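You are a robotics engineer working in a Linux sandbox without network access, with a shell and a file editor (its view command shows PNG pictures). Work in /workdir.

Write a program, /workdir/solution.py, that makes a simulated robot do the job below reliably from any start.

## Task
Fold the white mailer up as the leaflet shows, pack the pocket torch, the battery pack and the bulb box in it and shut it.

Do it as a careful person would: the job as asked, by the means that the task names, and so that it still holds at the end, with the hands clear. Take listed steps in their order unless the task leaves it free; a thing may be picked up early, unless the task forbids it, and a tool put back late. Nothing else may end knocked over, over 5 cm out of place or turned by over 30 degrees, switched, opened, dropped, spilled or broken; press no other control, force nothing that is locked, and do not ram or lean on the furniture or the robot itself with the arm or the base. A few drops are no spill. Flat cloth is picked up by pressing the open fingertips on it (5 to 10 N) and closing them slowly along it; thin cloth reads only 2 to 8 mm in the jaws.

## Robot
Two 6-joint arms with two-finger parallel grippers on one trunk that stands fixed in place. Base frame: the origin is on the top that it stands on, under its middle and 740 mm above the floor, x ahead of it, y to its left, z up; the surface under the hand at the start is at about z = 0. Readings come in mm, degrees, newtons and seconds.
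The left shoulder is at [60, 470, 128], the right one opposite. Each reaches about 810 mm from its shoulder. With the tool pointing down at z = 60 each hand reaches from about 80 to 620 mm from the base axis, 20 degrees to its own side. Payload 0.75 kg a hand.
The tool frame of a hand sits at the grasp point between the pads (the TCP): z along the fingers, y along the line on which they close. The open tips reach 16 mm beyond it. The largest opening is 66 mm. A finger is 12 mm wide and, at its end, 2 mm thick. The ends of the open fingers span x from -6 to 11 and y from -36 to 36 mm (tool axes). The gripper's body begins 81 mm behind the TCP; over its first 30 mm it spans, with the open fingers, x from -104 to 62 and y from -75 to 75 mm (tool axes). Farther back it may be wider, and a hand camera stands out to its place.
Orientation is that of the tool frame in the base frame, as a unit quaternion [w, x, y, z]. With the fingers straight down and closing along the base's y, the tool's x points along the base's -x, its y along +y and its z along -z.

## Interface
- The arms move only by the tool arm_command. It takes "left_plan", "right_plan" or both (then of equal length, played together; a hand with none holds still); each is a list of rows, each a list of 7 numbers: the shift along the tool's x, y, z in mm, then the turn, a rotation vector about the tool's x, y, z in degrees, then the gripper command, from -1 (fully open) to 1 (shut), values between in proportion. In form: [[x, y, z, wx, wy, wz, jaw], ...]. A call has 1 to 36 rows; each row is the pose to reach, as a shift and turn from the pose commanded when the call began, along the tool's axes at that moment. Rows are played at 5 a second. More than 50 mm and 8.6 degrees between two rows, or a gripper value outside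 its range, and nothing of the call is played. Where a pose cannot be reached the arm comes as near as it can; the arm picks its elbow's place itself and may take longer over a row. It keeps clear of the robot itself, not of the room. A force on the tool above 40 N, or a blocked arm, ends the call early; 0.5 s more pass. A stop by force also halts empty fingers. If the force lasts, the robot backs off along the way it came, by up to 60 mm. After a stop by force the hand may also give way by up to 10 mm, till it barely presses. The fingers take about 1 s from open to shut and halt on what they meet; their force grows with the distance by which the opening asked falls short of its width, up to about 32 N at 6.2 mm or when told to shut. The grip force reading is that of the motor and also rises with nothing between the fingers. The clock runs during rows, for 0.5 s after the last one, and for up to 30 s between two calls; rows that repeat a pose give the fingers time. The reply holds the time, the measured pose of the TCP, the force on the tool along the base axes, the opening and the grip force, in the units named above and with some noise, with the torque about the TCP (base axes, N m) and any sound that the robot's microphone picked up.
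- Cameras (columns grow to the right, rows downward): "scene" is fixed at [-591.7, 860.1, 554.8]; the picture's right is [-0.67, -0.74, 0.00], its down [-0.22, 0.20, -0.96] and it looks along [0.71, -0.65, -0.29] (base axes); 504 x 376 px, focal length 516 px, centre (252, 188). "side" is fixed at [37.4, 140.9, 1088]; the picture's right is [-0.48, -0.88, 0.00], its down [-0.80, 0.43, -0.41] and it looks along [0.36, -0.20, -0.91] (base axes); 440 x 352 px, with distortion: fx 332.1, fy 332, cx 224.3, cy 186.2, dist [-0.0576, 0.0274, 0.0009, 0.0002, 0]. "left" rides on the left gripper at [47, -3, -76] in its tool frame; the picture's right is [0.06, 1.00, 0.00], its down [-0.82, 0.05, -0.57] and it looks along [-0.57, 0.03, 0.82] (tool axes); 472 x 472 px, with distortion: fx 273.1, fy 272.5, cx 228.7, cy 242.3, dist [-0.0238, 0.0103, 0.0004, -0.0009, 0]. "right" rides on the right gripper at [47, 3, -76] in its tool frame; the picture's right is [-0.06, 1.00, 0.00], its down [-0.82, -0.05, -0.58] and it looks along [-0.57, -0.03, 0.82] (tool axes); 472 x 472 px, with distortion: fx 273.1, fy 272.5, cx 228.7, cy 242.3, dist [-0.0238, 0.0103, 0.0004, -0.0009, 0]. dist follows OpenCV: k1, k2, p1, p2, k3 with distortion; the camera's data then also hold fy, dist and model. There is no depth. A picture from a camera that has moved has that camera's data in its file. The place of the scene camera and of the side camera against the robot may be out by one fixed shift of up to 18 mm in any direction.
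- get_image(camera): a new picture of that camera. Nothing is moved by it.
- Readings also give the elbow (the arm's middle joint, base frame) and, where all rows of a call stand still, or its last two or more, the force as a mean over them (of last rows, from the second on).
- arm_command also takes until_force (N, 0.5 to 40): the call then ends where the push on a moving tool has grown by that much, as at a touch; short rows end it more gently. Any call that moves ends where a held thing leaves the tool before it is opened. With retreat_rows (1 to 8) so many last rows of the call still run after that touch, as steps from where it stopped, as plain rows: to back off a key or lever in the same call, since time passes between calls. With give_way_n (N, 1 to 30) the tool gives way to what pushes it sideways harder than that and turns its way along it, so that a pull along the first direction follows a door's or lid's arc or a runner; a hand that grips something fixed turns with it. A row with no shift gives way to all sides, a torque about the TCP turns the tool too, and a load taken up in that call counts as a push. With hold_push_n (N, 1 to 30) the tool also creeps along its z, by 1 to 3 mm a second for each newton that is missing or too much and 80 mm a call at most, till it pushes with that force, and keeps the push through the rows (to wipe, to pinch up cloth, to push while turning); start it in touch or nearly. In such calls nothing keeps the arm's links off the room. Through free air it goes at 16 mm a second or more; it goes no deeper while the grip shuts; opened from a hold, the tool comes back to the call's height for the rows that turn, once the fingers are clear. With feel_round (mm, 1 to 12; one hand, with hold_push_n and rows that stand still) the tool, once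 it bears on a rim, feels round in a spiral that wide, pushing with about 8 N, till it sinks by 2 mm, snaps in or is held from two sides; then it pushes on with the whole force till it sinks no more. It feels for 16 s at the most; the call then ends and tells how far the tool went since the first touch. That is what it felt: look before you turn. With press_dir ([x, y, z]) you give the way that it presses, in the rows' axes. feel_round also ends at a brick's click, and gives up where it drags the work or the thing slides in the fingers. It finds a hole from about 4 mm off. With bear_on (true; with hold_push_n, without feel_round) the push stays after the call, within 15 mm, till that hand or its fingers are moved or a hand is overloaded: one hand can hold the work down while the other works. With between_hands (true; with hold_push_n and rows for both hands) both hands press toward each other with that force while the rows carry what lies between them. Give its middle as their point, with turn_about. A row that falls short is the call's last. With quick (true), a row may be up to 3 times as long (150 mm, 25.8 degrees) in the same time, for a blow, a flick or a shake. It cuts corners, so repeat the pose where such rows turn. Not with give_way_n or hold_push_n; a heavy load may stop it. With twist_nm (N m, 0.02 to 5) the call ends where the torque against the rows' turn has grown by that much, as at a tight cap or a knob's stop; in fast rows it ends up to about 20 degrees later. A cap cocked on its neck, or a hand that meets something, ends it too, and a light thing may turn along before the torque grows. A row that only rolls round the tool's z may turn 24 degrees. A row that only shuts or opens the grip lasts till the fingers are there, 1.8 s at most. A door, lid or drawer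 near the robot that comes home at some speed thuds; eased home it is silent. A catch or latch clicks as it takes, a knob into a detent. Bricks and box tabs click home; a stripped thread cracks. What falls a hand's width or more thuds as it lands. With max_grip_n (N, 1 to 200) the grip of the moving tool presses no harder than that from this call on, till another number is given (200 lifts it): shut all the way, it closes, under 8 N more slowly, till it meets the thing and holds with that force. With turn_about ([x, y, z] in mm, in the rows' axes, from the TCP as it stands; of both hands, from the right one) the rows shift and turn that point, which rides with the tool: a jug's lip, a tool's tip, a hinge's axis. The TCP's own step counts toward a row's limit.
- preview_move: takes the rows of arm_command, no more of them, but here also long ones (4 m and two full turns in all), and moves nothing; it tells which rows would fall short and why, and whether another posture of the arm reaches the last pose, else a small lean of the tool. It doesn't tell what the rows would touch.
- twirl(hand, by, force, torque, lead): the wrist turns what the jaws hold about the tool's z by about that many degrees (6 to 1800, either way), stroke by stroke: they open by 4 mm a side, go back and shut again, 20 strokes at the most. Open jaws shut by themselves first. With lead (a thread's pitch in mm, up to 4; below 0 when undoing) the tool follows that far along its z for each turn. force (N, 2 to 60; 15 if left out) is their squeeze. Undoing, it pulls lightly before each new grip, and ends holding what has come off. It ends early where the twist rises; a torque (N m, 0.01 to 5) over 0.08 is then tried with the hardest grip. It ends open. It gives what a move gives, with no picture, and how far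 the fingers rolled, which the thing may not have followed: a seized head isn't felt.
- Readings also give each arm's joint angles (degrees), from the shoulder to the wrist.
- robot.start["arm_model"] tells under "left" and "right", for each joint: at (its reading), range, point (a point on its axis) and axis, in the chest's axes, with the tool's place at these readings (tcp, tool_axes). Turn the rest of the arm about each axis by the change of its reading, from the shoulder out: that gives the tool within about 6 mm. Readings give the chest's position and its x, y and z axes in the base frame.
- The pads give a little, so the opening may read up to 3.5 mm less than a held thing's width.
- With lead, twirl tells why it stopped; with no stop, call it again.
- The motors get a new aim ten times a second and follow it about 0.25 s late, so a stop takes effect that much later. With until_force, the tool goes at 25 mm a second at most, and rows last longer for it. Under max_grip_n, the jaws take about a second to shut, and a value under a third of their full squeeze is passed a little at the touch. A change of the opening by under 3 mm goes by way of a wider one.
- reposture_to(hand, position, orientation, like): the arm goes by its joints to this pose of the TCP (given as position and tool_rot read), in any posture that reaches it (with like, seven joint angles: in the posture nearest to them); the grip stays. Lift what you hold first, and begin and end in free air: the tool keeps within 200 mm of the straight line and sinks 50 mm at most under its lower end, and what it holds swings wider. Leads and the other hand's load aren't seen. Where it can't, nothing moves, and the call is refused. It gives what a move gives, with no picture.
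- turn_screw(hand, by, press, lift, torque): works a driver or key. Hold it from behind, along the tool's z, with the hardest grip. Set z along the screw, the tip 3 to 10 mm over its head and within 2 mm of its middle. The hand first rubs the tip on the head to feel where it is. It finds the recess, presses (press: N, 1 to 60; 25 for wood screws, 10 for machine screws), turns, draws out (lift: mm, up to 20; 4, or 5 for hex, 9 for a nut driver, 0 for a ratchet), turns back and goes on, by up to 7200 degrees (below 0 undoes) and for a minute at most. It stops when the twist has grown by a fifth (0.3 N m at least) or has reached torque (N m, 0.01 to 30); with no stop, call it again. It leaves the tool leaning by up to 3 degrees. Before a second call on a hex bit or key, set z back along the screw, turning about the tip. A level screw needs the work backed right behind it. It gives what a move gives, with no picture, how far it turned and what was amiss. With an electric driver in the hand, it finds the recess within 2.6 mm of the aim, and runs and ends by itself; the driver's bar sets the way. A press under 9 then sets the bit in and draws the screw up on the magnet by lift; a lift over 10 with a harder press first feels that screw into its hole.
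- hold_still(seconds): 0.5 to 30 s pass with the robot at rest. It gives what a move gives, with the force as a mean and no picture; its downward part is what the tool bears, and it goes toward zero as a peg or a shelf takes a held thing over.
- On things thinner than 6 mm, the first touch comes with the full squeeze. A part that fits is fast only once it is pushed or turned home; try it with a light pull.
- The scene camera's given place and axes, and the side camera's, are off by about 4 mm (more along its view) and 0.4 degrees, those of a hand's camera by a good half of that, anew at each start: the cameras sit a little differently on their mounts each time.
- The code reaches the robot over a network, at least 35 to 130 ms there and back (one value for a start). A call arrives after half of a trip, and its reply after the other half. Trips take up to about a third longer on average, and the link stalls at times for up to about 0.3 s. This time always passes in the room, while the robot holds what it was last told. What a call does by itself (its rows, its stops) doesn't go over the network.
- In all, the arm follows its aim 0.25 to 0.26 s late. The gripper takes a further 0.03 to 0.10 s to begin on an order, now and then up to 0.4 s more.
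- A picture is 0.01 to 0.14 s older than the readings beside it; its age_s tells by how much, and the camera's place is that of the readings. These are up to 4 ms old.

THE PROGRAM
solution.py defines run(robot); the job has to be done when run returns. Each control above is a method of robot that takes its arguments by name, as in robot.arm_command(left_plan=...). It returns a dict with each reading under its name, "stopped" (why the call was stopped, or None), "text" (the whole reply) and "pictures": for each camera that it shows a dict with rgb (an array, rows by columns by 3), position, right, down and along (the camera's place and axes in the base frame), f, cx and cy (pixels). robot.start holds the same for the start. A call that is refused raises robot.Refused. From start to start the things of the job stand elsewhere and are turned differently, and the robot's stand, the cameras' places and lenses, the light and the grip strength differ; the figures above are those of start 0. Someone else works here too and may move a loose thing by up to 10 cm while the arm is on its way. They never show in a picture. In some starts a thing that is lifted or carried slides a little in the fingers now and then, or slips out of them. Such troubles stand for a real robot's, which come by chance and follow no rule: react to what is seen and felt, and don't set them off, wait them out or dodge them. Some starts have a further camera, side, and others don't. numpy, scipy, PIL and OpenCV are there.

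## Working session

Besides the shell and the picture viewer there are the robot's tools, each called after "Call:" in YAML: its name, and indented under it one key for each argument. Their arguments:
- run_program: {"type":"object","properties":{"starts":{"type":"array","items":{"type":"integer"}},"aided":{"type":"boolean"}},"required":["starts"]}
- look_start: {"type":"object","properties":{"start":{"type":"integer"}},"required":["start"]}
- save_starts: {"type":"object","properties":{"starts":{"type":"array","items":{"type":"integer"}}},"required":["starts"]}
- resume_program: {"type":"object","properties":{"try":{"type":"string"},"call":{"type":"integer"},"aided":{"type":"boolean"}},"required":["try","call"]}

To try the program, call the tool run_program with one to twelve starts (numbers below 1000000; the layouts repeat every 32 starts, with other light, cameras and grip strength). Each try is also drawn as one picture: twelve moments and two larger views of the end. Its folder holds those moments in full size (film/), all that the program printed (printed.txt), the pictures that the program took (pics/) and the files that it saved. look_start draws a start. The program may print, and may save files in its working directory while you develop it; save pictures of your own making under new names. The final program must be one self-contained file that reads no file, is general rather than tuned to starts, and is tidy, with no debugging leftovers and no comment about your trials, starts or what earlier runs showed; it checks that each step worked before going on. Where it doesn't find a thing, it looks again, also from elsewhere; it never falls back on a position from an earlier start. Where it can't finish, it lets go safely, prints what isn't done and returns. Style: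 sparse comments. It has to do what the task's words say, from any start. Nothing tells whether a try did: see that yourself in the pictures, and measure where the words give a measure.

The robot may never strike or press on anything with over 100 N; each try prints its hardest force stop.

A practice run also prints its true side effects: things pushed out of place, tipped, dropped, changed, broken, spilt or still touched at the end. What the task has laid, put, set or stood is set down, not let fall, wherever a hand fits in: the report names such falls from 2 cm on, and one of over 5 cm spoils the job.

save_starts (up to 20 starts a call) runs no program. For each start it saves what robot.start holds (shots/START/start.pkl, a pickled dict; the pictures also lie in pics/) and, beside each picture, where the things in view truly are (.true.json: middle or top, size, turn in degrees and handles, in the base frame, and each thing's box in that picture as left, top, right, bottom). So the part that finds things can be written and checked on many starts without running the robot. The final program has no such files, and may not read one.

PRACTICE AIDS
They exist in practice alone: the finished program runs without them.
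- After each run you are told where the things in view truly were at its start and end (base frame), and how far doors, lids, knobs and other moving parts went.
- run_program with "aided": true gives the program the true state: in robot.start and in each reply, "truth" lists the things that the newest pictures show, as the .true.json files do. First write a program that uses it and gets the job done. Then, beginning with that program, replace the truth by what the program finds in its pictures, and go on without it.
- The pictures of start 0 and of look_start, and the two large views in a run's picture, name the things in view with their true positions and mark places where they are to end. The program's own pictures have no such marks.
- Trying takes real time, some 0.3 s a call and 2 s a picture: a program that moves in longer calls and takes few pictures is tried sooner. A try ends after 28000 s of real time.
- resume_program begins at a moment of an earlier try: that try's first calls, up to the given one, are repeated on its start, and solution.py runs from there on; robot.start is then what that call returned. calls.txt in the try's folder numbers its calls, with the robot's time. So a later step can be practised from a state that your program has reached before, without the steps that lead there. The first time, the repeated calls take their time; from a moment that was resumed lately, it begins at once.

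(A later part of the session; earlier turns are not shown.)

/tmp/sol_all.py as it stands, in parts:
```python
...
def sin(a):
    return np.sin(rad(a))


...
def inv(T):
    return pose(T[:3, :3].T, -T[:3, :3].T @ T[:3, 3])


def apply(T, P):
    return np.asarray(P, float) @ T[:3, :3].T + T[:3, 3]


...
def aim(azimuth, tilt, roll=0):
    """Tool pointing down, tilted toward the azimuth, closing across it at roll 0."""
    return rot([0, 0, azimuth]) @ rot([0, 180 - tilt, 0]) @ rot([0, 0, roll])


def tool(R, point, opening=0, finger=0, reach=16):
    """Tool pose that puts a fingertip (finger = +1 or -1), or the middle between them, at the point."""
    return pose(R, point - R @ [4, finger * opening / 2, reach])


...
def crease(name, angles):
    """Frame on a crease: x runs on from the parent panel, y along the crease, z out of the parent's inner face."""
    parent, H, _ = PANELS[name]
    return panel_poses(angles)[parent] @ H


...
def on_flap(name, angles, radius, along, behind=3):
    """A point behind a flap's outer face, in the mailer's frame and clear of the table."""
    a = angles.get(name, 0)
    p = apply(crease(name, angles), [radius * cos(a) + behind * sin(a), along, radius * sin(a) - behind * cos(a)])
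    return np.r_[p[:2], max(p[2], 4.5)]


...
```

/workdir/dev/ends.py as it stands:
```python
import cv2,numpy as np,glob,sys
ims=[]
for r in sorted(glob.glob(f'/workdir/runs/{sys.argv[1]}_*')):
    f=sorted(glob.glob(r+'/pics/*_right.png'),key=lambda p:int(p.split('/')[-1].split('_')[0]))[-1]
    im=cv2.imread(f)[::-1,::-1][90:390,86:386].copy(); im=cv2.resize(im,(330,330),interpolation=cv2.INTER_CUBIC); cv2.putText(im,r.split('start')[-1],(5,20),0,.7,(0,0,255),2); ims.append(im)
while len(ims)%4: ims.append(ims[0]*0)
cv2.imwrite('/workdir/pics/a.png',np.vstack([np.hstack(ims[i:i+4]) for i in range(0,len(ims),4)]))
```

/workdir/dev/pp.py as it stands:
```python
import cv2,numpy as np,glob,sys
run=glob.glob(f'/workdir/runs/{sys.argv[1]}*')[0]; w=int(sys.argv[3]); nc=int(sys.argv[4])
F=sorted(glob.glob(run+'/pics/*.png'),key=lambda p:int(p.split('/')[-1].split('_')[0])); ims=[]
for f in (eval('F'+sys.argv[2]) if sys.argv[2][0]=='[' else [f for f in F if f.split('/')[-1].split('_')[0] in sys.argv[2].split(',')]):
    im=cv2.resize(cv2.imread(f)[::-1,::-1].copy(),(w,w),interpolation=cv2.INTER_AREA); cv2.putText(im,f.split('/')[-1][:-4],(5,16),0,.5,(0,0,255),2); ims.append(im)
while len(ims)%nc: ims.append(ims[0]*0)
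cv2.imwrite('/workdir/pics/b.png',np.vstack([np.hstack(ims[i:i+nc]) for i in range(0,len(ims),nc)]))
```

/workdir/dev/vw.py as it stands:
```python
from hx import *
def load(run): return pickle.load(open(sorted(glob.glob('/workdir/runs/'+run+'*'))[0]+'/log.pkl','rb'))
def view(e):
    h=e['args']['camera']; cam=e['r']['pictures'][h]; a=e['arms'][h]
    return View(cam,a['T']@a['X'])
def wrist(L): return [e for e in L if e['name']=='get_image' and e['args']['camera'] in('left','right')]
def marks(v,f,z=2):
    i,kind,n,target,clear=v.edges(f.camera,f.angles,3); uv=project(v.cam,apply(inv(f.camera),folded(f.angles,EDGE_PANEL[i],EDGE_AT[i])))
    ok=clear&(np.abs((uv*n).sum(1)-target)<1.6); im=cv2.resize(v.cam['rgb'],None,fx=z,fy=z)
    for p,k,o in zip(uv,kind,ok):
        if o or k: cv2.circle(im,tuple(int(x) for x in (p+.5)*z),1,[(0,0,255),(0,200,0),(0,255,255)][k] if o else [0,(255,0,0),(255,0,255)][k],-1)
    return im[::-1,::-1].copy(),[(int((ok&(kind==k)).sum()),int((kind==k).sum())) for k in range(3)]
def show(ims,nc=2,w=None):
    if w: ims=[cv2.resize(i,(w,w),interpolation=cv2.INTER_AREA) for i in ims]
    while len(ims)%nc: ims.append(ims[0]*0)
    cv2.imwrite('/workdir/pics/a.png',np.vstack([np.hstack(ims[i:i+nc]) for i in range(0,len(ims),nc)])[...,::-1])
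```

```bash
cd /workdir; python3 dev/ends.py 087; tail -42 runs/087_start547/calls.txt | tr '\n' ';'; cd dev; python3 pp.py 087_start547 '[-8:]' 330 4; python3 - <<E
import json,glob
F=sorted(glob.glob('/workdir/runs/087_start547/pics/*.json'),key=lambda p:int(p.split('/')[-1].split('_')[0]))[-8:]
for f in F:
    j=json.load(open(f)); print(f.split('/')[-1],j['position'],j['along'],j['right'])
E
```

```text
469 794.0 s arm_command;470 794.8 s reposture_to;471 795.6 s arm_command;472 797.2 s arm_command;473 798.2 s reposture_to;474 799.0 s arm_command;475 800.6 s arm_command;476 803.0 s reposture_to;477 803.1 s get_image;478 805.7 s reposture_to;479 806.5 s reposture_to;480 807.3 s arm_command;481 808.3 s reposture_to;482 809.1 s arm_command;483 810.7 s arm_command;484 813.0 s reposture_to;485 813.1 s get_image;486 816.1 s reposture_to;487 817.0 s reposture_to;488 817.8 s arm_command;489 818.7 s reposture_to;490 819.6 s arm_command;491 821.2 s arm_command;492 823.8 s reposture_to;493 823.9 s get_image;494 826.6 s reposture_to;495 827.5 s reposture_to;496 828.3 s arm_command;497 829.2 s reposture_to;498 830.0 s arm_command;499 831.8 s arm_command;500 834.4 s reposture_to;501 834.5 s get_image;502 837.5 s reposture_to;503 838.3 s reposture_to;504 839.2 s arm_command;505 840.1 s reposture_to;506 840.9 s arm_command;507 842.5 s arm_command;508 843.4 s arm_command;509 844.2 s arm_command;510 845.6 s arm_command;500_right.json [343.5, -70.5, 246.7] [-0.2317, 0.3001, -0.9254] [0.7781, 0.6281, 0.0088]
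505_right.json [302.1, -61.1, 192.3] [0.4094, -0.0708, -0.9095] [0.0095, 0.9973, -0.0732]
514_right.json [207.7, -51.1, 372.5] [0.2774, -0.0289, -0.9604] [0.6128, 0.7751, 0.1537]
518_right.json [287.3, -511.0, 149.7] [0.5538, -0.1409, -0.8207] [0.1382, 0.9874, -0.0763]
531_right.json [235.2, -191.7, 394.5] [0.3095, 0.3041, -0.901] [-0.2848, 0.9337, 0.2172]
539_right.json [238.0, -190.8, 391.2] [0.3009, 0.297, -0.9062] [-0.2811, 0.9356, 0.2133]
547_right.json [244.6, -67.3, 424.0] [0.3028, -0.0721, -0.9504] [0.9523, -0.0179, 0.3047]
555_right.json [243.7, -67.9, 424.9] [0.3054, -0.0702, -0.9497] [0.9515, -0.0164, 0.3072]
```

View /workdir/runs/087_start547/film.png

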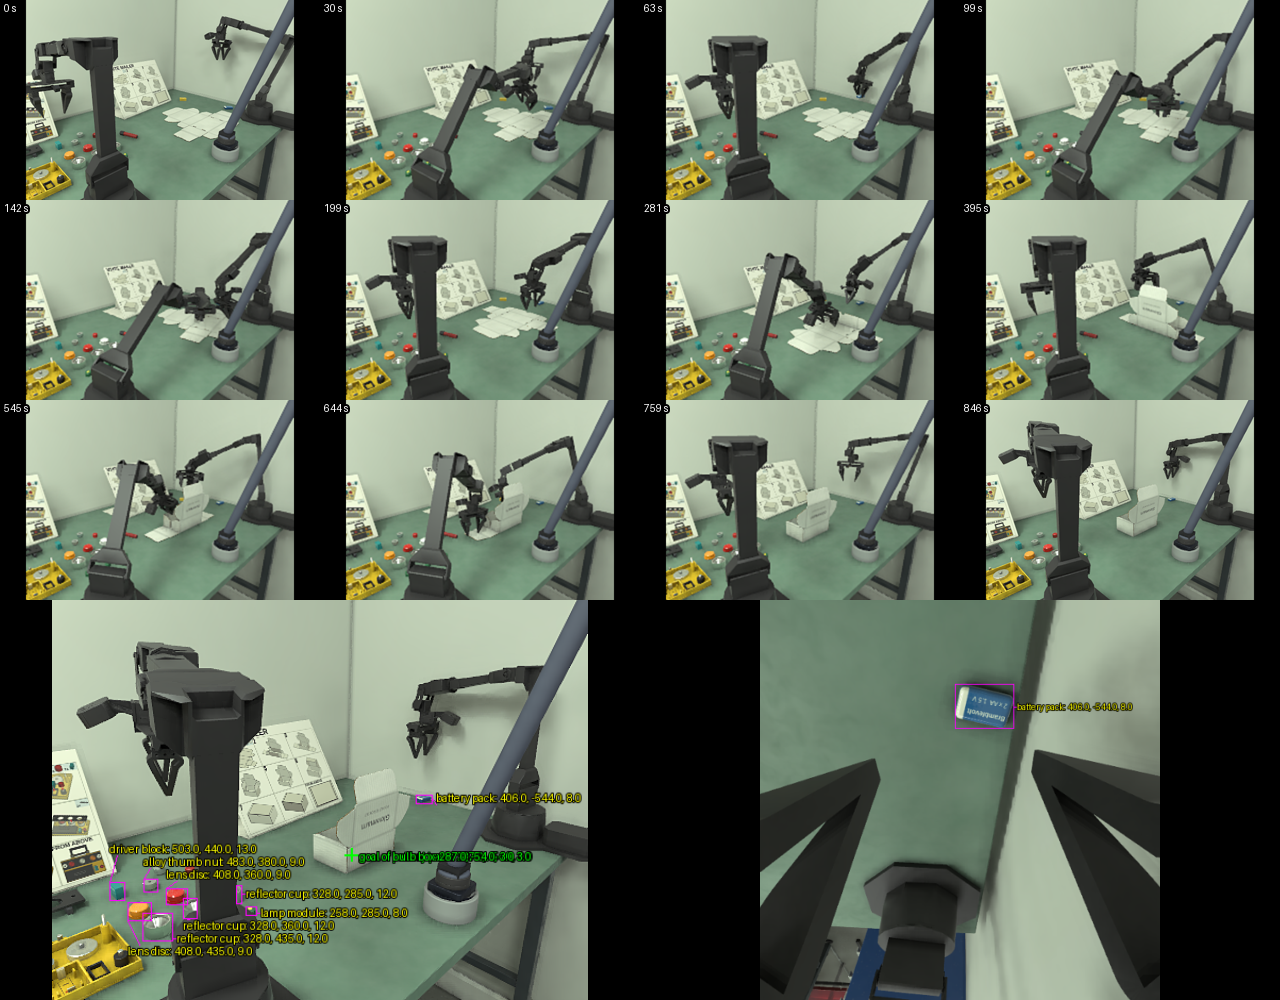

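View /workdir/pics/b.png

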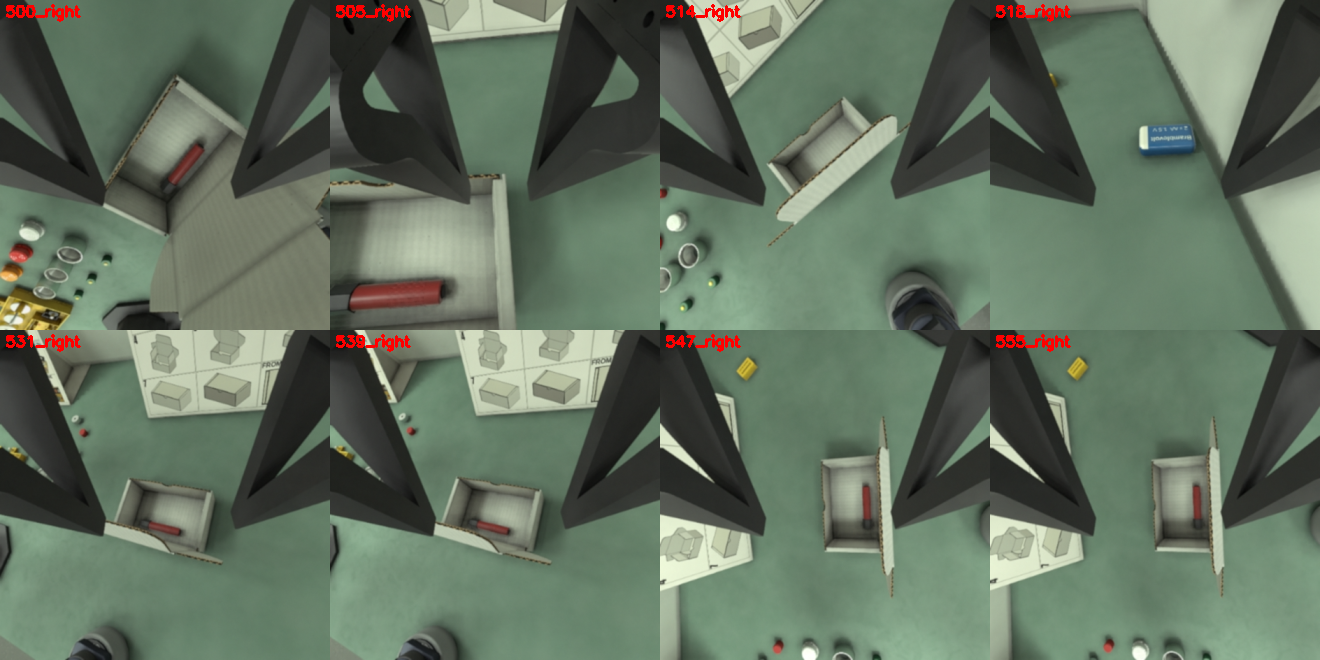

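View /workdir/pics/a.png

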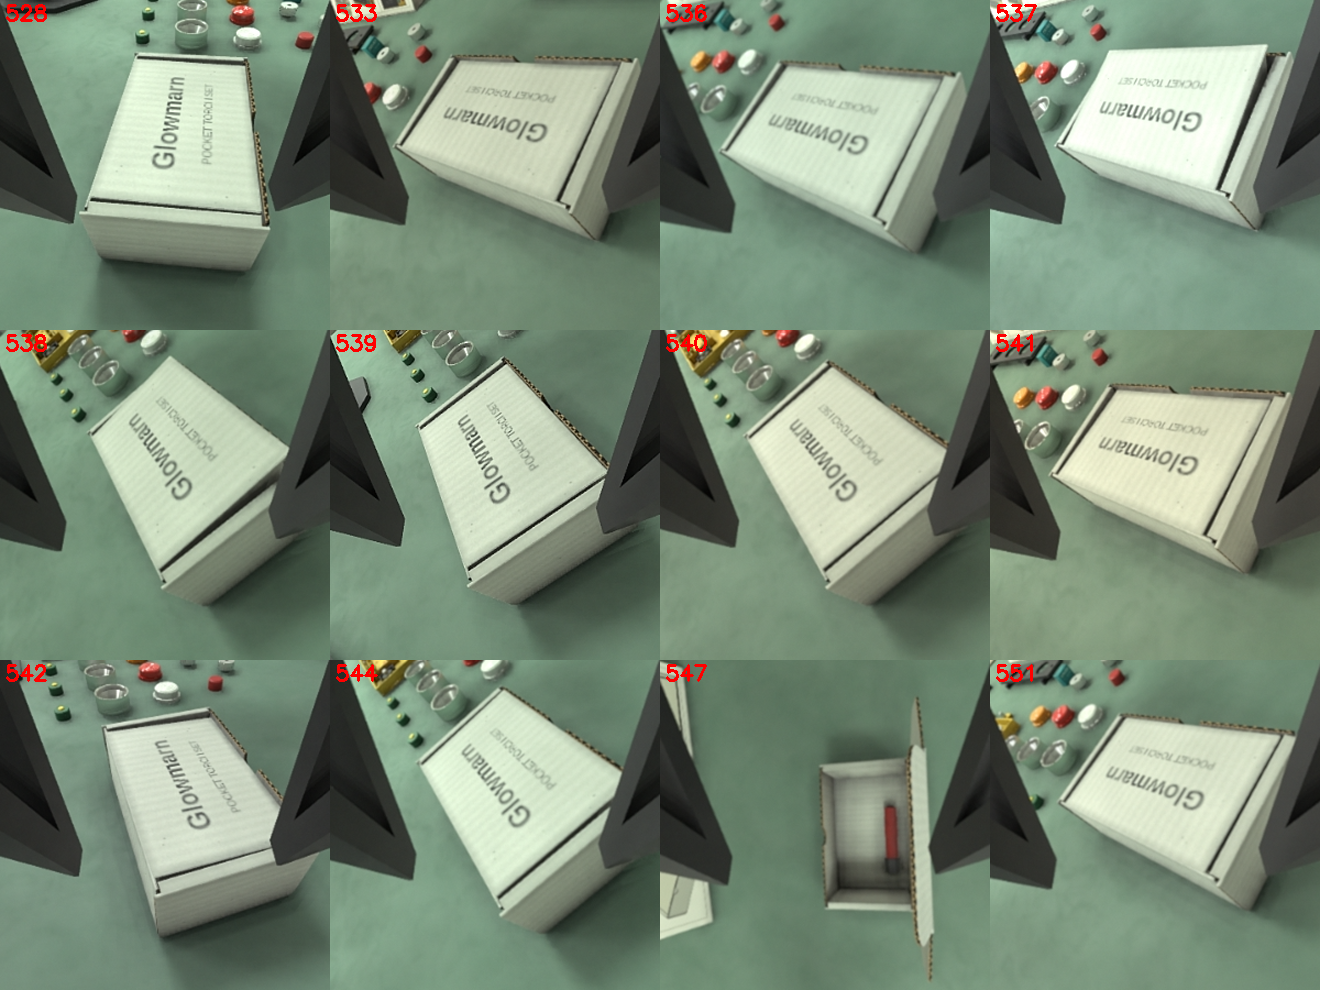

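```bash
cd /workdir/dev; cat > ah.py <<'E'
from vw import *
import sys
plan={5:26,6:28,7:40,8:50,9:58,10:64,11:69}
for run in sorted(sum((glob.glob('/workdir/runs/'+g+'*') for g in sys.argv[1:]),[])):
    try: L=pickle.load(open(run+'/log.pkl','rb'))
    except: continue
    K=[k for k,e in enumerate(L) if e['tag']=='propped']
    if not K or run[14:17]=='086': continue
    rows=[]; p0=None
    for a,b in zip(L[K[0]:],L[K[0]+1:]):
        if b['tag'].startswith('shut ') and b['tag']!=a['tag'] and b['tag'][5].isdigit() and len(rows)<7:
            i=int(b['tag'].split()[1])
            if i==1: p0=a['arms']['left']['T']
            if i not in plan: continue
            start=a['ang']['lid']+a['ang']['back']-90
            ang={'back':90,'lid':max(plan[i],min(start,48)),'tuck':126}; H=crease('tuck',ang); pt=on_flap('tuck',ang,33,0); tilt=124+5*(plan[i]>50)
            w=(apply(inv(H),pt)[2]+2.5)/sin(tilt); T=tool(H[:3,:3]@aim(180,tilt,-90),pt,-w,1)
            I=inv(a['M']); sh=I[:3,:3]@(a['arms']['left']['T']-p0)[:3,3]
            d=apply(I@a['arms']['right']['T'],[4,0,16])-apply(T,[4,0,16])-sh
            along=-H[:3,0]
            rows.append(f"{d@along:+3.0f}/{d@H[:3,2]:+3.0f}:{a['ta']['tuck']:.0f}:{a['ta']['lid']+a['ta'].get('back',90)-90:.0f}")
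    print(run[14:17],run[23:].ljust(3),*rows,'end',L[-1]['ta']['lid'])
E
python3 ah.py 06 07
```

```text
062 205  -4/ +1:116:25  -1/ +1:123:28  +5/ -3:134:33  +5/ -4:136:42  -0/ -4:133:50  +1/ +0:127:60  +0/ +1:134:68 end 88.9
062 206  -9/ +5:106:43  -5/ +3:120:43  +8/ -3:134:40  +8/ -6:135:46  +7/ -5:134:54  +5/ -3:133:61  +2/ -2:133:67 end 90.3
062 208  -6/ +2:113:32  -4/ +4:116:36  -4/ +4:116:47  -3/ +5:116:58  -2/ +4:116:63  -3/ +2:116:68  -3/ +3:116:73 end 91.4
062 216  -4/ +3:116:34  -2/ +1:121:34  +0/ -1:124:42  +5/ -5:131:46  +5/ -6:141:55  +4/ -3:129:61  +4/ -2:128:66 end 91.4
062 217  -6/ +5:115:39  -3/ +3:122:39  +4/ -3:132:39  +6/ -4:132:48  +3/ -4:128:55  +3/ -3:128:63  +3/ -2:128:68 end 91.4
062 218 -11/ +8:95:48  -9/ +6:98:52  -9/ +7:103:58 -13/ +3:103:58  +1/ +3:125:63  +7/ -1:134:64  +7/ -2:134:68 end 91.4
062 219  -6/ +3:110:30  -2/ +2:118:32  -1/ +1:120:42  +2/ -1:124:49  -0/ -4:122:54  +0/ -3:122:61  +0/ -1:121:68 end 91.4
062 220  -8/ +5:100:38 -13/ +8:87:39  +2/ +4:120:51  +3/ +1:121:58  +6/ -2:121:60  +8/ -1:124:66  +9/ -2:126:71 end 91.4
062 221  -4/ +4:116:34  -4/ +4:116:36  -5/ +2:116:47  -4/ +4:116:58  -4/ +4:116:64  -4/ +3:116:69  -4/ +2:116:74 end 91.4
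072 294  -5/ +2:115:26  -1/ +0:123:28  +1/ -2:126:36  +1/ -3:127:45  +3/ -4:129:51  +2/ +0:127:62  +2/ +0:127:67 end 91.4
072 297 -10/ +7:99:44  -6/ +4:112:44  -4/ +3:116:56 +11/ -3:134:47 +11/ -7:138:51 +10/ -4:138:59  +2/ -2:139:65 end 87.3
072 298  -6/ +5:111:35  -2/ +2:121:36  +3/ -3:130:40  +7/ -5:134:45  +3/ -5:124:53  +4/ -2:130:62  +2/ -1:126:68 end 90.7
072 318  -3/ +4:117:28  -1/ +0:123:29  +3/ -3:130:34  +3/ -3:130:44  +2/ -3:130:52  +3/ -2:132:60  +2/ -0:131:66 end 90.4
076 297  -7/ +4:108:39  -3/ +1:120:39  +3/ +1:126:43 +11/ -6:139:45  +6/ -4:134:54  +4/ -2:128:60  +2/ -2:135:66 end 89.4
078 416 -11/ +7:96:46  -7/ +8:108:49  +2/ +4:124:49 +15/ -7:141:43 +13/ -8:140:49  +9/ -6:138:55  +0/ -2:138:62 end 87.2
078 423 -10/ +6:106:41  -6/ +4:118:41 +12/ -4:140:35 +11/ -5:139:43  +4/ -4:137:50  +2/ -3:137:56  +0/ -2:131:61 end 87.6
078 433  -5/ +2:112:34  -3/ +2:119:35  +0/ +1:123:44  +6/ -3:132:47  +2/ -5:127:53  +2/ -4:126:60  +2/ -2:126:67 end 91.4
078 434  -5/ +5:116:37  -5/ +4:116:37  -6/ +1:116:49  -5/ +5:116:58  -6/ +4:116:65  -5/ +4:116:72  -5/ +4:116:77 end 91.4
078 437  -1/ +1:124:27  -1/ -1:126:28  -0/ -0:126:38  -1/ -1:126:47  -2/ -3:126:54  +1/ +0:130:63  +1/ +2:125:68 end 91.4
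```

```bash
cd /workdir; ls; ls bak | tail -20; wc -l src/*.py; cat src/g_job.py
```

```text
bak
dev
mk.sh
pics
rs.sh
runs
shots
solution.py
src
start0
tbl.py
tbl2.py
tbl3.py
solution_067.py
solution_077.py
solution_085.py
solution_087.py
src_042
src_049
src_054
src_057
src_058
src_059
src_062
src_067
src_072
src_077
src_085
src_087
  164 src/a_geo.py
  111 src/b_model.py
  208 src/c_see.py
  350 src/d_arm.py
  214 src/e_look.py
  256 src/f_hands.py
  450 src/g_job.py
 1753 total


# ---------------------------------------------------------------- the job

FRONT = ['front', 'front ear+', 'front ear-']
BACK = ['back', 'back ear+', 'back ear-', 'lid', *LID_FLAPS]
WALLS = {'front': (), 'back': ()}
# where the hands reach best for the long walls, the side walls, the packing, the left wing and the lid
FOR_WALLS, FOR_SIDES = planar(218, -118, 0), planar(290, -90, 90)
FOR_PACKING = {'left': planar(290, 20, 90), 'right': planar(290, -50, 90)}
FOR_WING, FOR_LID = planar(310, -20, 90), planar(310, 45, 90)
# place in the mailer, the hand's tilt away from the lid, its rolls, and its turn against the item
PACKING = {TORCH: ((12, 22), 26, (90, -90), 0), BATTERY: ((22, -20), 3, (180,), 90), BULB: ((-38, -16), 3, (180,), 0)}


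class Job(Hands):
    def prise(self, arm, name, length, along, peak=40):
        """Raises a flat flap: one fingertip stands on its crease, the other pinches its cut edge and lifts it."""
        def plan(finger):
            H = self.M @ crease(name, self.angles)
            return [H @ tool(aim(180, tilt - a, 90 * finger), [anchor, along, z], w, finger) for a, z, w in track]

        wide = min(66, length + 5.5)
        anchor = length - wide + 5
        lifting = (0, 0, 0, 0, 0, 2, 5, 8, 8, 8, 12, 16, 20, *np.linspace(20, peak, 6), *[peak] * 12)
        track = [(0, 25, wide), (0, .5, wide), (0, .5, wide - 3), *[(a, .5, wide - 6) for a in lifting]]
        for tilt in (2.6, 3.2, 2, 2.6, 3.6):
            if self.bent(name) > 9.5:
                return
            poses = self.work(arm, plan, (1, -1), wide, [name])
            self.move(arm, *poses[:2], mm=6)
            self.bear(arm, 8)
            self.follow(arm, poses[2:9], openings=[45] * 7, max_grip_n=6)
            self.note(f'pinched {arm.width}')
            for arm.press, squeeze, stage in ((14, 6, poses[9:11]), (20, 8, poses[11:16]), (20, 10, poses[16:])):
                self.follow(arm, stage, max_grip_n=squeeze)
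                self.note(f'prising {arm.width}')
            self.note(f'prised {arm.width}')
            self.grip(arm, wide, max_grip_n=200)
            arm.press = 0
            self.move(arm, raised(poses[-1], 20), raised(poses[0], 45), degrees=8)
            self.settle(arm, 3)
            fit = self.weigh(self.picture(arm), [(self.M, self.angles)], {name: (12, 24)}, (12, 12, 4), WIDE[1:])
            self.adopt(fit, [name])
        need(self.bent(name) > 9.5, f'the {name} flap does not come up')

    def sweep(self, arm, track, moving, turns=(0,), rolls=(90, -90), leans=(0,), holder=None):
        """Poses that take a fingertip along a track of (point, crease frame, tilt, opening).

        The hand points against the frame's z, tilted toward its crease; a negative opening names the leading finger."""
        def plan(variant):
            turn, roll, lean = variant
            leaning = rot(EY * lean * sin(roll))
            return [self.M @ tool(H[:3, :3] @ aim(180 + turn, tilt, roll) @ leaning, point, w, -sin(roll))
                    for point, H, tilt, w in track]

        return self.work(arm, plan, list(itertools.product(turns, rolls, leans)), abs(track[0][3]), moving, holder)

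    def wedge(self, name, bent, radius, along, tilt, play=0):
        """A row of a track that squeezes a flap toward its parent, with a fingertip behind each."""
        angles = {**self.angles, **bent}
        H, point = crease(name, angles), on_flap(name, angles, radius, along)
        return point, H, tilt, -np.clip((apply(inv(H), point)[2] + 2.5 + play) / sin(tilt), 0, 66)

    def arc(self, name, along, rows, opening=0):
        H = crease(name, self.angles)
        return [(on_flap(name, {**self.angles, name: a}, r, along), H, tilt, opening) for a, r, tilt in rows]

    def lay_out(self):
        """Sets aside the items that are in the way and slides the blank to where both hands reach it."""
        walls_up = folded({'front': 90, 'back': 90}, GRID_PANEL, GRID_AT)[::2]
        later = [(blend(FOR_WALLS, FOR_SIDES, t), walls_up, 22 + 8 * t) for t in np.linspace(0, 1, 9)]
        later.append((FOR_WALLS, GRID_AT[::2], 30))
        for _ in range(11):
            self.park(self.left)
            self.survey(self.right)
            steps, places = self.way_to(FOR_WALLS)
            swept = later + [(M, GRID_AT[::2], 18) for M in places]
            keep_off = np.concatenate([np.c_[apply(M, P), np.full(len(P), margin)] for M, P, margin in swept])
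            for name in ITEMS:
                self.put_aside(name, keep_off)
            self.note(f'view steps {steps.ravel()}')
            if alike(self.M, FOR_WALLS, 14, 5):
                return
            step = steps.sum(0) * [1, 1, 0] if abs(steps[1, 2]) < 4 else steps[0] if norm(steps[0]) > 15 else steps[1]
            self.park(self.left)
            self.slide(step / np.ceil(max(1, abs(step[2]) / 85)) * (1, 1, 1.15))
            self.failures = 0
        need(alike(self.M, FOR_WALLS, 35, 10), 'the blank does not get to its place')

    def fold_front(self):
        arm, holder = self.right, self.left
        self.park(holder)
        self.survey(arm, {'front': (20, 55, 88)})
        if self.bent('front') < 80:
            self.prise(arm, 'front', 62.5, 40)
            rows = [(25, 85, 45), (0, 75, 45), (3, 53, 45)] + [(a, 53 - a / 25, 45) for a in (*range(15, 151, 15), 154)]
            holding = [(15, 38, -90)], [{'front': a} for a in (60, 120, 150)]
            poses = self.sweep(arm, self.arc('front', 30, rows), FRONT, (0, 20, -20), holder=holding)
            self.move(arm, *poses[:3], mm=6)
            self.move(arm, *poses[3:], mm=10)
            self.call('hold_still', seconds=10)
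            self.note('over')
            self.move(arm, *poses[:5:-1], raised(poses[0], 50), mm=15)
            self.angles.update({'front': 88, 'front ear+': -12, 'front ear-': -12})
            self.note('front done#')
            self.lift_off(holder)
            self.park(holder)
            self.survey(arm, {'front': (20, 55), 'front ear+': (), 'front ear-': ()})
        need(self.bent('front') > 78, 'the front wall does not stay up')

    def fold_back(self):
        arm, holder = self.left, self.right
        spots = [(-185, -12, 30), (-185, -12, 0), (-185, -12, 60), (180, -12, 150)]
        holding = spots, [{'back': a} for a in range(30, 151, 20)]
        self.park(holder)
        self.survey(arm, {'back': (35, 70, 88), 'tuck': (20,)})
        if self.bent('back') < 45:
            self.prise(arm, 'tuck', 56.8, 0)
            rows = [(10, 240, 40), (0, 230, 40), (2, 205, 40)]
            rows += [(a, 204, max(40, 10 + a / 3)) for a in range(10, 141, 10)]
            poses = self.sweep(arm, self.arc('back', -20, rows, 66), BACK, (0, 20, -20), holder=holding)
            self.move(arm, *poses[:3], mm=6)
            self.move(arm, *poses[3:], mm=15, rest=12)
            self.note('over')
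            self.move(arm, *poses[:10:-1], pose(None, self.M[:3, :3] @ [0, 170, 5]) @ poses[11], mm=15)
            self.angles['back'], holding = 70, None
            self.note('raised#')
        if self.bent('back') < 80:
            rows = [(35, 110, 55), (50, 50, 55)] + [(a, 50 - a / 40, 55) for a in (*range(60, 151, 15), 154)]
            poses = self.sweep(arm, self.arc('back', -45, rows), BACK, (0, 15, -15), holder=holding)
            self.move(arm, *poses, mm=8)
            self.insist(arm, poses[-1])
            self.call('hold_still', seconds=10)
            self.note('dwelt')
            self.move(arm, *poses[:2:-1], poses[0], mm=12)
            self.angles['back'] = 88
            self.note('back done#')
            self.lift_off(holder)
            self.park(arm)
            self.survey(holder, {'back': (35, 65), 'lid': (), 'tuck': ()})
            self.angles.update(back=self.bent('back') + .6 * self.bent('lid'), lid=0)
        need(self.bent('back') > 78, 'the back wall does not stay up')

    def bring(self, side, wall, goal):
        self.seize(side, wall, None if alike(self.M, goal) else goal)

    def fold_ears(self, side):
        arm, H = self.hands[side], crease('outer' + MARK[side], {})
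        names = [f'{wall} ear{MARK[side]}' for wall in ('back', 'front')]
        self.bring(-side, 'front', FOR_SIDES)
        self.survey(arm, {**WALLS, **dict.fromkeys(names, (0, 45, 85))})
        for name, way, twist in zip(names, (side, -side), (22, 10)):
            if self.bent(name) > 65:
                continue
            track = [(on_flap(name, {**self.angles, name: a}, 38, 17 * way, 5),
                      H @ planar(0, 0, -way * np.interp(a, (0, 150), (-5, twist))), 52, 0)
                     for a in (-50, *range(-30, 136, 15), 153)]
            track.insert(0, (track[0][0] + [55 * side, 0, 40], *track[0][1:]))
            poses = self.sweep(arm, track, [name], (0, 10, -10), (90, -90, 180))
            self.move(arm, *poses, mm=8, rest=18)
            self.note('ear over')
            self.move(arm, *poses[:8:-1], back(poses[9], 50), mm=15)
            self.angles[name] = 86
            self.note('ear done#')
        self.survey(arm, {**WALLS, **dict.fromkeys(names, (0, 45))})
        need(min(map(self.bent, names)) > 60, 'an ear does not stay in')

    def upright(self, arm, side):
        """Takes the lid by a wing and brings the back wall upright."""
        def plan(variant):
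            leans = (self.bent('back') + 90) / 2, 94
            A, B = (self.across('lid', {'back': a}, 55, -100 * side, *variant) for a in leans)
            return [back(A, 65), A, B, back(B, 70)]

        poses = self.work(arm, plan, list(itertools.product(-side * np.array([45, 60, 75]), (1, -1))), 66)
        self.move(arm, *poses[:3], openings=[66, 66, 6], mm=8, rest=6)
        self.grip(arm, 50)
        self.move(arm, poses[3], mm=20)
        self.angles['back'] = 88
        self.note('upright')
        self.survey(arm, WALLS)

    def fold_side(self, side):
        """Raises a side wall and rolls its inner half over, between the fingers, till the tabs are in their slots."""
        def row(wall, top, flap, radius, tilt, opening):
            point = on_flap(inner, {outer: wall, rim: top, inner: flap}, radius, -20 * side)
            return point, H, tilt, -(min(66, (90.5 - side * point[0]) / cos(tilt)) if opening is None else opening)

        arm = self.hands[side]
        names = outer, rim, inner = [part + MARK[side] for part in ('outer', 'rim', 'inner')]
        H, begun = crease(outer, {}), {outer: (0, 55, 90), rim: (0, 55, 80), inner: (15, 60, 100)}
        self.seize(-side, 'front' if side < 0 else 'outer')
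        self.survey(arm, {**WALLS, **(begun if self.bent(inner) > 9.5 else {})})
        lower = [row(*r, None) for r in ((90, 95, 40, 31, 32), (90, 90, 55, 42, 24), (90, 85, 72, 47, 17))]
        lower += [(np.array([side * (90.3 - w * cos(tilt) / 2), -20, 15 + w * sin(tilt) / 2]), H, tilt, 0)
                  for tilt, w in ((15, 20), (7, 14), (0, 10), (-6, 10), (0, 26))]
        if self.bent(rim) + self.bent(inner) > 60:
            rows = [(25, 95, 55), (30, 54, 55), (50, 50, 55), (70, 50, 55), (90, 48, 52), (90, 32, 42)]
            track = self.arc(outer, -20 * side, rows, 66) + lower
            poses = self.sweep(arm, track, names)
            self.move(arm, *poses[:6], mm=6)
        else:
            if side < 0 and self.bent('back') < 87:
                self.upright(arm, side)
            self.prise(arm, inner, 60.7, -15 * side, 36)
            rise = [(0, 0, 25, 85, 40, 0), (0, 0, 0, 75, 40, 0), (0, 0, 3, 51, 40, 0), (0, 0, 20, 50, 40, 0),
                    (12, 8, 24, 49, 40, 0), *[(wall, 8, 26, 49, 42, 0) for wall in (25, 40, 55, 70, 82, 93)]]
            leave = [(wall, 0, 10, 49, 48, 0) for wall in (70, 45, 20)]
            roll = [(20, 3, 15, 8, 52, 0), (40, 3, 15, 8, 52, 0), (55, 3, 15, 8, 48, 20), (70, 3, 15, 8, 44, 50),
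                    (88, 3, 15, 8, 40, 66), (89, 25, 18, 9, 40, 66), (88, 50, 20, 11, 40, 66),
                    (88, 75, 22, 14, 40, 66), (88, 100, 25, 19, 40, 66)]
            track = [row(*r) for r in rise + leave + roll] + lower
            poses = self.sweep(arm, track, names)
            self.move(arm, *poses[:11], mm=8, rest=12)
            self.angles[outer], self.clicks = 55, 0
            self.move(arm, *poses[11:15], mm=12)
            self.move(arm, *poses[15:19], openings=[0, 20, 50, 66], mm=7)
            self.move(arm, *poses[19:23], mm=4, rest=15)
            self.angles.update({rim: 55, inner: 35})
        self.note('rim')
        self.move(arm, *poses[-8:-5], openings=[-r[3] for r in lower[:3]], mm=5)
        self.note('rolled')
        self.angles.update({outer: 90, rim: 80, inner: 100})
        self.seat(arm, poses[-5:-1], poses[-1])
        self.angles.update(dict.fromkeys([*names, 'front', 'back ear' + MARK[side], 'front ear' + MARK[side]], 90))

    def seat(self, arm, rocking, astride):
        """Squeezes a side wall and rocks the hand: one way lifts the tabs over the floor, the other sinks them."""
        for _ in range(8):
            start = astride if arm.width > 11 else rocking[0]
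            self.grip(arm, 26)
            self.move(arm, start, mm=5)
            self.grip(arm, 0, max_grip_n=200)
            self.note(f'squeezed {arm.width}')
            self.move(arm, *(rocking if arm.width > 11 else rocking[1:]), mm=3, degrees=2.5)
            self.note(f'turn {arm.width}')
            if self.clicks >= 2:
                break
        self.grip(arm, 26)
        self.move(arm, rocking[2], raised(rocking[2], 90), mm=15)
        self.note('side done#')
        need(self.clicks >= 2, 'the tabs of a side wall do not click home')

    def put_in(self, name):
        def plan(roll):
            T = self.M @ tool(aim(90, tilt, roll) @ rot(EY * arm.lean), [x, y + tilt / 10, CARD + 4.5 + tilt / 12])
            return [back(T, 90), T]

        (x, y), tilt, rolls, turn = PACKING[name]
        self.release(self.right)
        arm = self.holder(name)
        if arm:
            self.park(arm)
            self.survey(self.other(arm), {'lid': ()})
        if not (arm and arm.ready and alike(self.M, FOR_PACKING[arm.name], 45, 20)):
            self.put_aside(name, self.footprint())
            arm = self.nearer(self.seek(name)[:3, 3])
            if not alike(self.M, FOR_PACKING[arm.name]):
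                self.seize(-1, 'outer', FOR_PACKING[arm.name])
            self.release(self.right)
            self.park(self.other(arm))
            self.survey(arm, {'lid': ()})
        arm = self.pick(name, turn)
        self.set_down(arm, self.work(arm, plan, rolls, None)[1], 90)
        self.inside.add(name)
        self.note('put#')

    def pack(self):
        def within(place):
            return np.all(np.abs(apply(inv(self.M), place[:3, 3])[:2]) < (78, 52))

        for name in PACKING:
            if name not in self.inside:
                self.put_in(name)
        self.park(self.left)
        view = self.survey(self.right, tilts=(4, 9)).view
        for name in PACKING:
            if not any(within(place) for _, place in view.find(name, CARD)):
                self.note(f'view unseen {name}')
                if self.search(name) and not within(self.items[name]):
                    self.inside.remove(name)
        need(len(self.inside) == len(PACKING), 'an item lies outside the mailer')

    def twist(self, arm, name, steps, radius, along, leans, rest):
        """Takes a flap between the fingers and turns it through the steps (lid, flap); the last two ease it back."""
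        def plan(variant):
            way = [self.across(name, {'lid': lid, name: flap}, radius, along, *variant) for lid, flap in steps]
            return [back(way[0], 85), *way, back(way[-1], 85)]

        steps = [(self.bent('lid'), self.bent(name)), *steps]
        poses = self.work(arm, plan, list(itertools.product(leans, (1, -1))), 46, [name] + ['lid'] * (name == 'tuck'))
        self.move(arm, *poses[:2], mm=10)
        self.grip(arm, 0, max_grip_n=200)
        self.move(arm, *poses[2:-3], mm=7, rest=rest)
        self.note(f'{name} twisted {arm.width}#')
        held = 1 < arm.width < 4
        self.move(arm, *poses[-3:-1], mm=10, degrees=6)
        self.grip(arm, 36)
        self.move(arm, poses[-1], mm=15)
        self.note(f'{name} left')
        need(held, f'the {arm.name} hand has lost the flap')
        self.angles[name] = steps[-1][1]
        self.survey(arm, {'lid': (14,), name: ()})

    def bend_tuck(self):
        self.bring(1, 'outer', FOR_LID)
        self.survey(self.right, {'lid': (14,), 'tuck': (20, 56)})
        if self.bent('tuck') < 48:
            steps = [(-4, 40), (-8, 52), (-11, 65), (-13, 80), (-15, 95), (-16, 106), (-6, 80), (3, 58)]
            self.twist(self.right, 'tuck', steps, 11, 0, (40, 50), 20)
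        need(self.bent('tuck') > 45, 'the tuck flap does not stay bent')

    def fold_wing(self, side):
        """Bends a wing half way, as pushing on a flat one would only tip the lid, then squeezes it onto the lid."""
        arm, name = self.hands[side], 'wing' + MARK[side]
        self.bring(-side, 'outer', FOR_WING if side > 0 else FOR_LID)
        self.bear(self.other(arm), 8)
        self.survey(arm, {'lid': (14,), name: (0, 45, 95) if self.failures else ()})
        if self.bent(name) < 25:
            steps = [(self.bent('lid'), a) for a in (25, 45, 65, 84, 64, 42)]
            self.twist(arm, name, steps, 15, 56 * side, side * np.array([20, 35, 50]), 8)
        need(self.bent(name) > 25, 'a wing does not stay bent')
        if self.bent(name) < 88:
            first = min(60, self.bent(name)) - 20
            track = [self.wedge(name, {name: a}, 43, 55 * side, min(120, 180 - a / 2), np.interp(a, (80, 120), (10, 0)))
                     for a in (first, *np.linspace(first, 100, 5), 120, 140, 160, 168)]
            track[0] = (track[0][0] + track[0][1][:3, :3] @ [45, 0, -25], *track[0][1:])
            poses = self.sweep(arm, track, [name], leans=side * np.array([15, 30, 42]))
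            openings = [abs(r[3]) for r in track]
            self.move(arm, *poses[1:], openings=openings[1:], mm=7)
            self.note('wing over')
            self.call('hold_still', seconds=5)
            self.move(arm, *poses[-2:3:-1], openings=openings[-2:3:-1], mm=15)
            self.move(arm, back(poses[4], 60), mm=15)
            self.angles[name] = 95
            self.note('wing done#')
            self.survey(arm, {'lid': (14,), name: (0, 45, 65, 80)})
        need(self.bent(name) > 87, 'a wing does not stay folded')

    def lower_lid(self):
        """Creases the lid by pushing down on the tuck flap; a push on the lid itself would slide the mailer."""
        arm = self.right
        self.release(self.left)
        self.park(self.left)
        self.survey(arm, {'lid': (15, 30), 'tuck': ()})
        if self.bent('lid') < 20:
            start = self.bent('lid') + self.bent('back') - 90
            shapes = [{}, {}, {'tuck': 70}]
            shapes += [{'back': 90, 'lid': max(a, start), 'tuck': 80} for a in (8, 20, 32, 43, 53)]
            shapes = [{**self.angles, **shape} for shape in shapes]
            track = [(on_flap('tuck', a, 20, 0), crease('tuck', a), 105 + .8 * a.get('lid', 0), 0) for a in shapes]
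            track[0] = (track[0][0] + [0, 25, 40], *track[0][1:])
            poses = self.sweep(arm, track, ['lid', *LID_FLAPS], leans=(0, 15, 30))
            self.move(arm, *poses[1:], mm=6, rest=15)
            self.note('lid over#')
            self.move(arm, *poses[-2:3:-1], raised(poses[4], 45), mm=12)
            self.angles.update(back=86, lid=30)
            self.note('lid left#')
            self.survey(arm, {'lid': (0, 15), 'tuck': ()})
        need(self.bent('lid') > 17, 'the lid does not stay bent')

    def prop(self, arm):
        """Stands the open fingers against the back wall, so that the mailer cannot slide away."""
        def plan(variant):
            T = self.M @ tool(rot(EY * variant[0]) @ aim(-90, *variant[1:]), [0, 60, 32])
            return [back(T, 45), T]

        self.move(arm, *self.work(arm, plan, list(itertools.product((0, 20, 35), (45, 55), (0, 180))), 66), mm=6)
        self.note('propped')

    def shut(self):
        """Squeezes the tuck flap toward the lid, steers it in behind the front wall and presses the lid down."""
        arm = self.right
        self.park(self.left)
        self.survey(arm, {'lid': (30, 50, 70, 88), 'tuck': (57, 95)} if self.failures else {'lid': ()})
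        if self.failures < 3:
            self.prop(self.left)
            self.survey(arm, {'lid': (), 'tuck': ()})
        start, track = self.bent('lid') + self.bent('back') - 90, []
        if start < 58 or self.bent('tuck') < 75:
            steps = [(0, 80), (0, 100), (20, 114), *[(lid, 126) for lid in (26, 28, 40, 50, 58, 64, 69)]]
            track = [self.wedge('tuck', {}, 33, 0, 118)] * 2
            for lid, tuck in steps:
                angles = {'back': 90, 'lid': max(lid, min(start, 48)), 'tuck': tuck}
                track.append(self.wedge('tuck', angles, 33, 0, 124 + 5 * (lid > 50)))
        for lid, tilt in ((72, 150), (78, 160), (84, 168), (90, 170), (93, 170)):
            angles = {'back': 90, 'lid': lid}
            track.append((on_flap('lid', angles, 67, 0, 2.5), crease('tuck', angles), tilt, 62))
        track[0] = (track[0][0] + track[0][1][:3, :3] @ [28, 0, -35], *track[0][1:])
        poses = self.sweep(arm, track, ['lid', *LID_FLAPS], leans=(0, 15, 30, 45))
        lag, propped = np.zeros(3), self.left.at
        for i in range(1, len(poses)):
            to_come = len(poses) - 1 - i
            lag *= min(1, (24 if to_come > 4 else 12) / (norm(lag) + .01))
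            lag[:2] *= to_come != 4
            T = pose(None, (self.left.at - propped)[:3, 3]) @ poses[i]
            self.move(arm, pose(None, lag) @ T, openings=[abs(track[i][3])], mm=7, degrees=3)
            lag += .7 * (T - arm.at)[:3, 3] * (i > 1 and to_come > 1)
            self.note(f'shut {i} w{arm.width}' + '#' * (i in (7, 11)))
        self.bear(arm, 8)
        for _ in range(4):
            self.call('hold_still', seconds=30)
        above = (arm.at - poses[-1])[2, 3]
        self.note(f'above {above:.1f}')
        self.lift_off(arm)
        self.angles.update(back=90, lid=90, tuck=90)
        self.move(self.left, back(self.left.goal, 45))
        self.park(self.left)
        self.note('shut done#')
        tucked_in = any(self.survey(arm, {'lid': (5, 30, 55)}, (tilt,)).stray < .08 for tilt in (42, 20))
        need(above < 8 and self.bent('lid') > 72 and tucked_in, 'the lid does not stay shut')

    def finish(self):
        self.recover()
        for arm in self.arms:
            if arm.holds:
                self.put_aside(arm.holds, self.footprint())
            self.park(arm)

    def steps(self):
        return [('finding the things', self.take_stock), ('laying the blank ready', self.lay_out),
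                ('the front wall', self.fold_front), ('the back wall', self.fold_back),
                ('the left ears', lambda: self.fold_ears(1)), ('the right ears', lambda: self.fold_ears(-1)),
                ('the right wall', lambda: self.fold_side(-1)), ('the left wall', lambda: self.fold_side(1)),
                ('packing', self.pack), ('the left wing', lambda: self.fold_wing(1)), ('the tuck flap', self.bend_tuck),
                ('the right wing', lambda: self.fold_wing(-1)), ('the lid', self.lower_lid), ('shutting', self.shut)]

    def do(self):
        steps, troubles = self.steps(), 0
        while steps and self.failures < 5 and troubles < 30:
            try:
                self.note(f'STEP {steps[0][0]}')
                steps[0][1]()
                steps, self.failures = steps[1:], 0
            except (Trouble, ValueError, self.robot.Refused) as trouble:
                print(f'At {steps[0][0]}: {trouble}')
                self.note(f'TROUBLE {trouble}#')
                self.failures, troubles = self.failures + 1, troubles + 1
                self.recover()
        undone = ', '.join(what for what, _ in steps)
        print(f'Not done: {undone}' if undone else 'The mailer is folded, packed and shut.')
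        try:
            self.finish()
        except (Trouble, self.robot.Refused) as trouble:
            print(f'At taking the hands away: {trouble}')


def run(robot):
    Job(robot).do()
```

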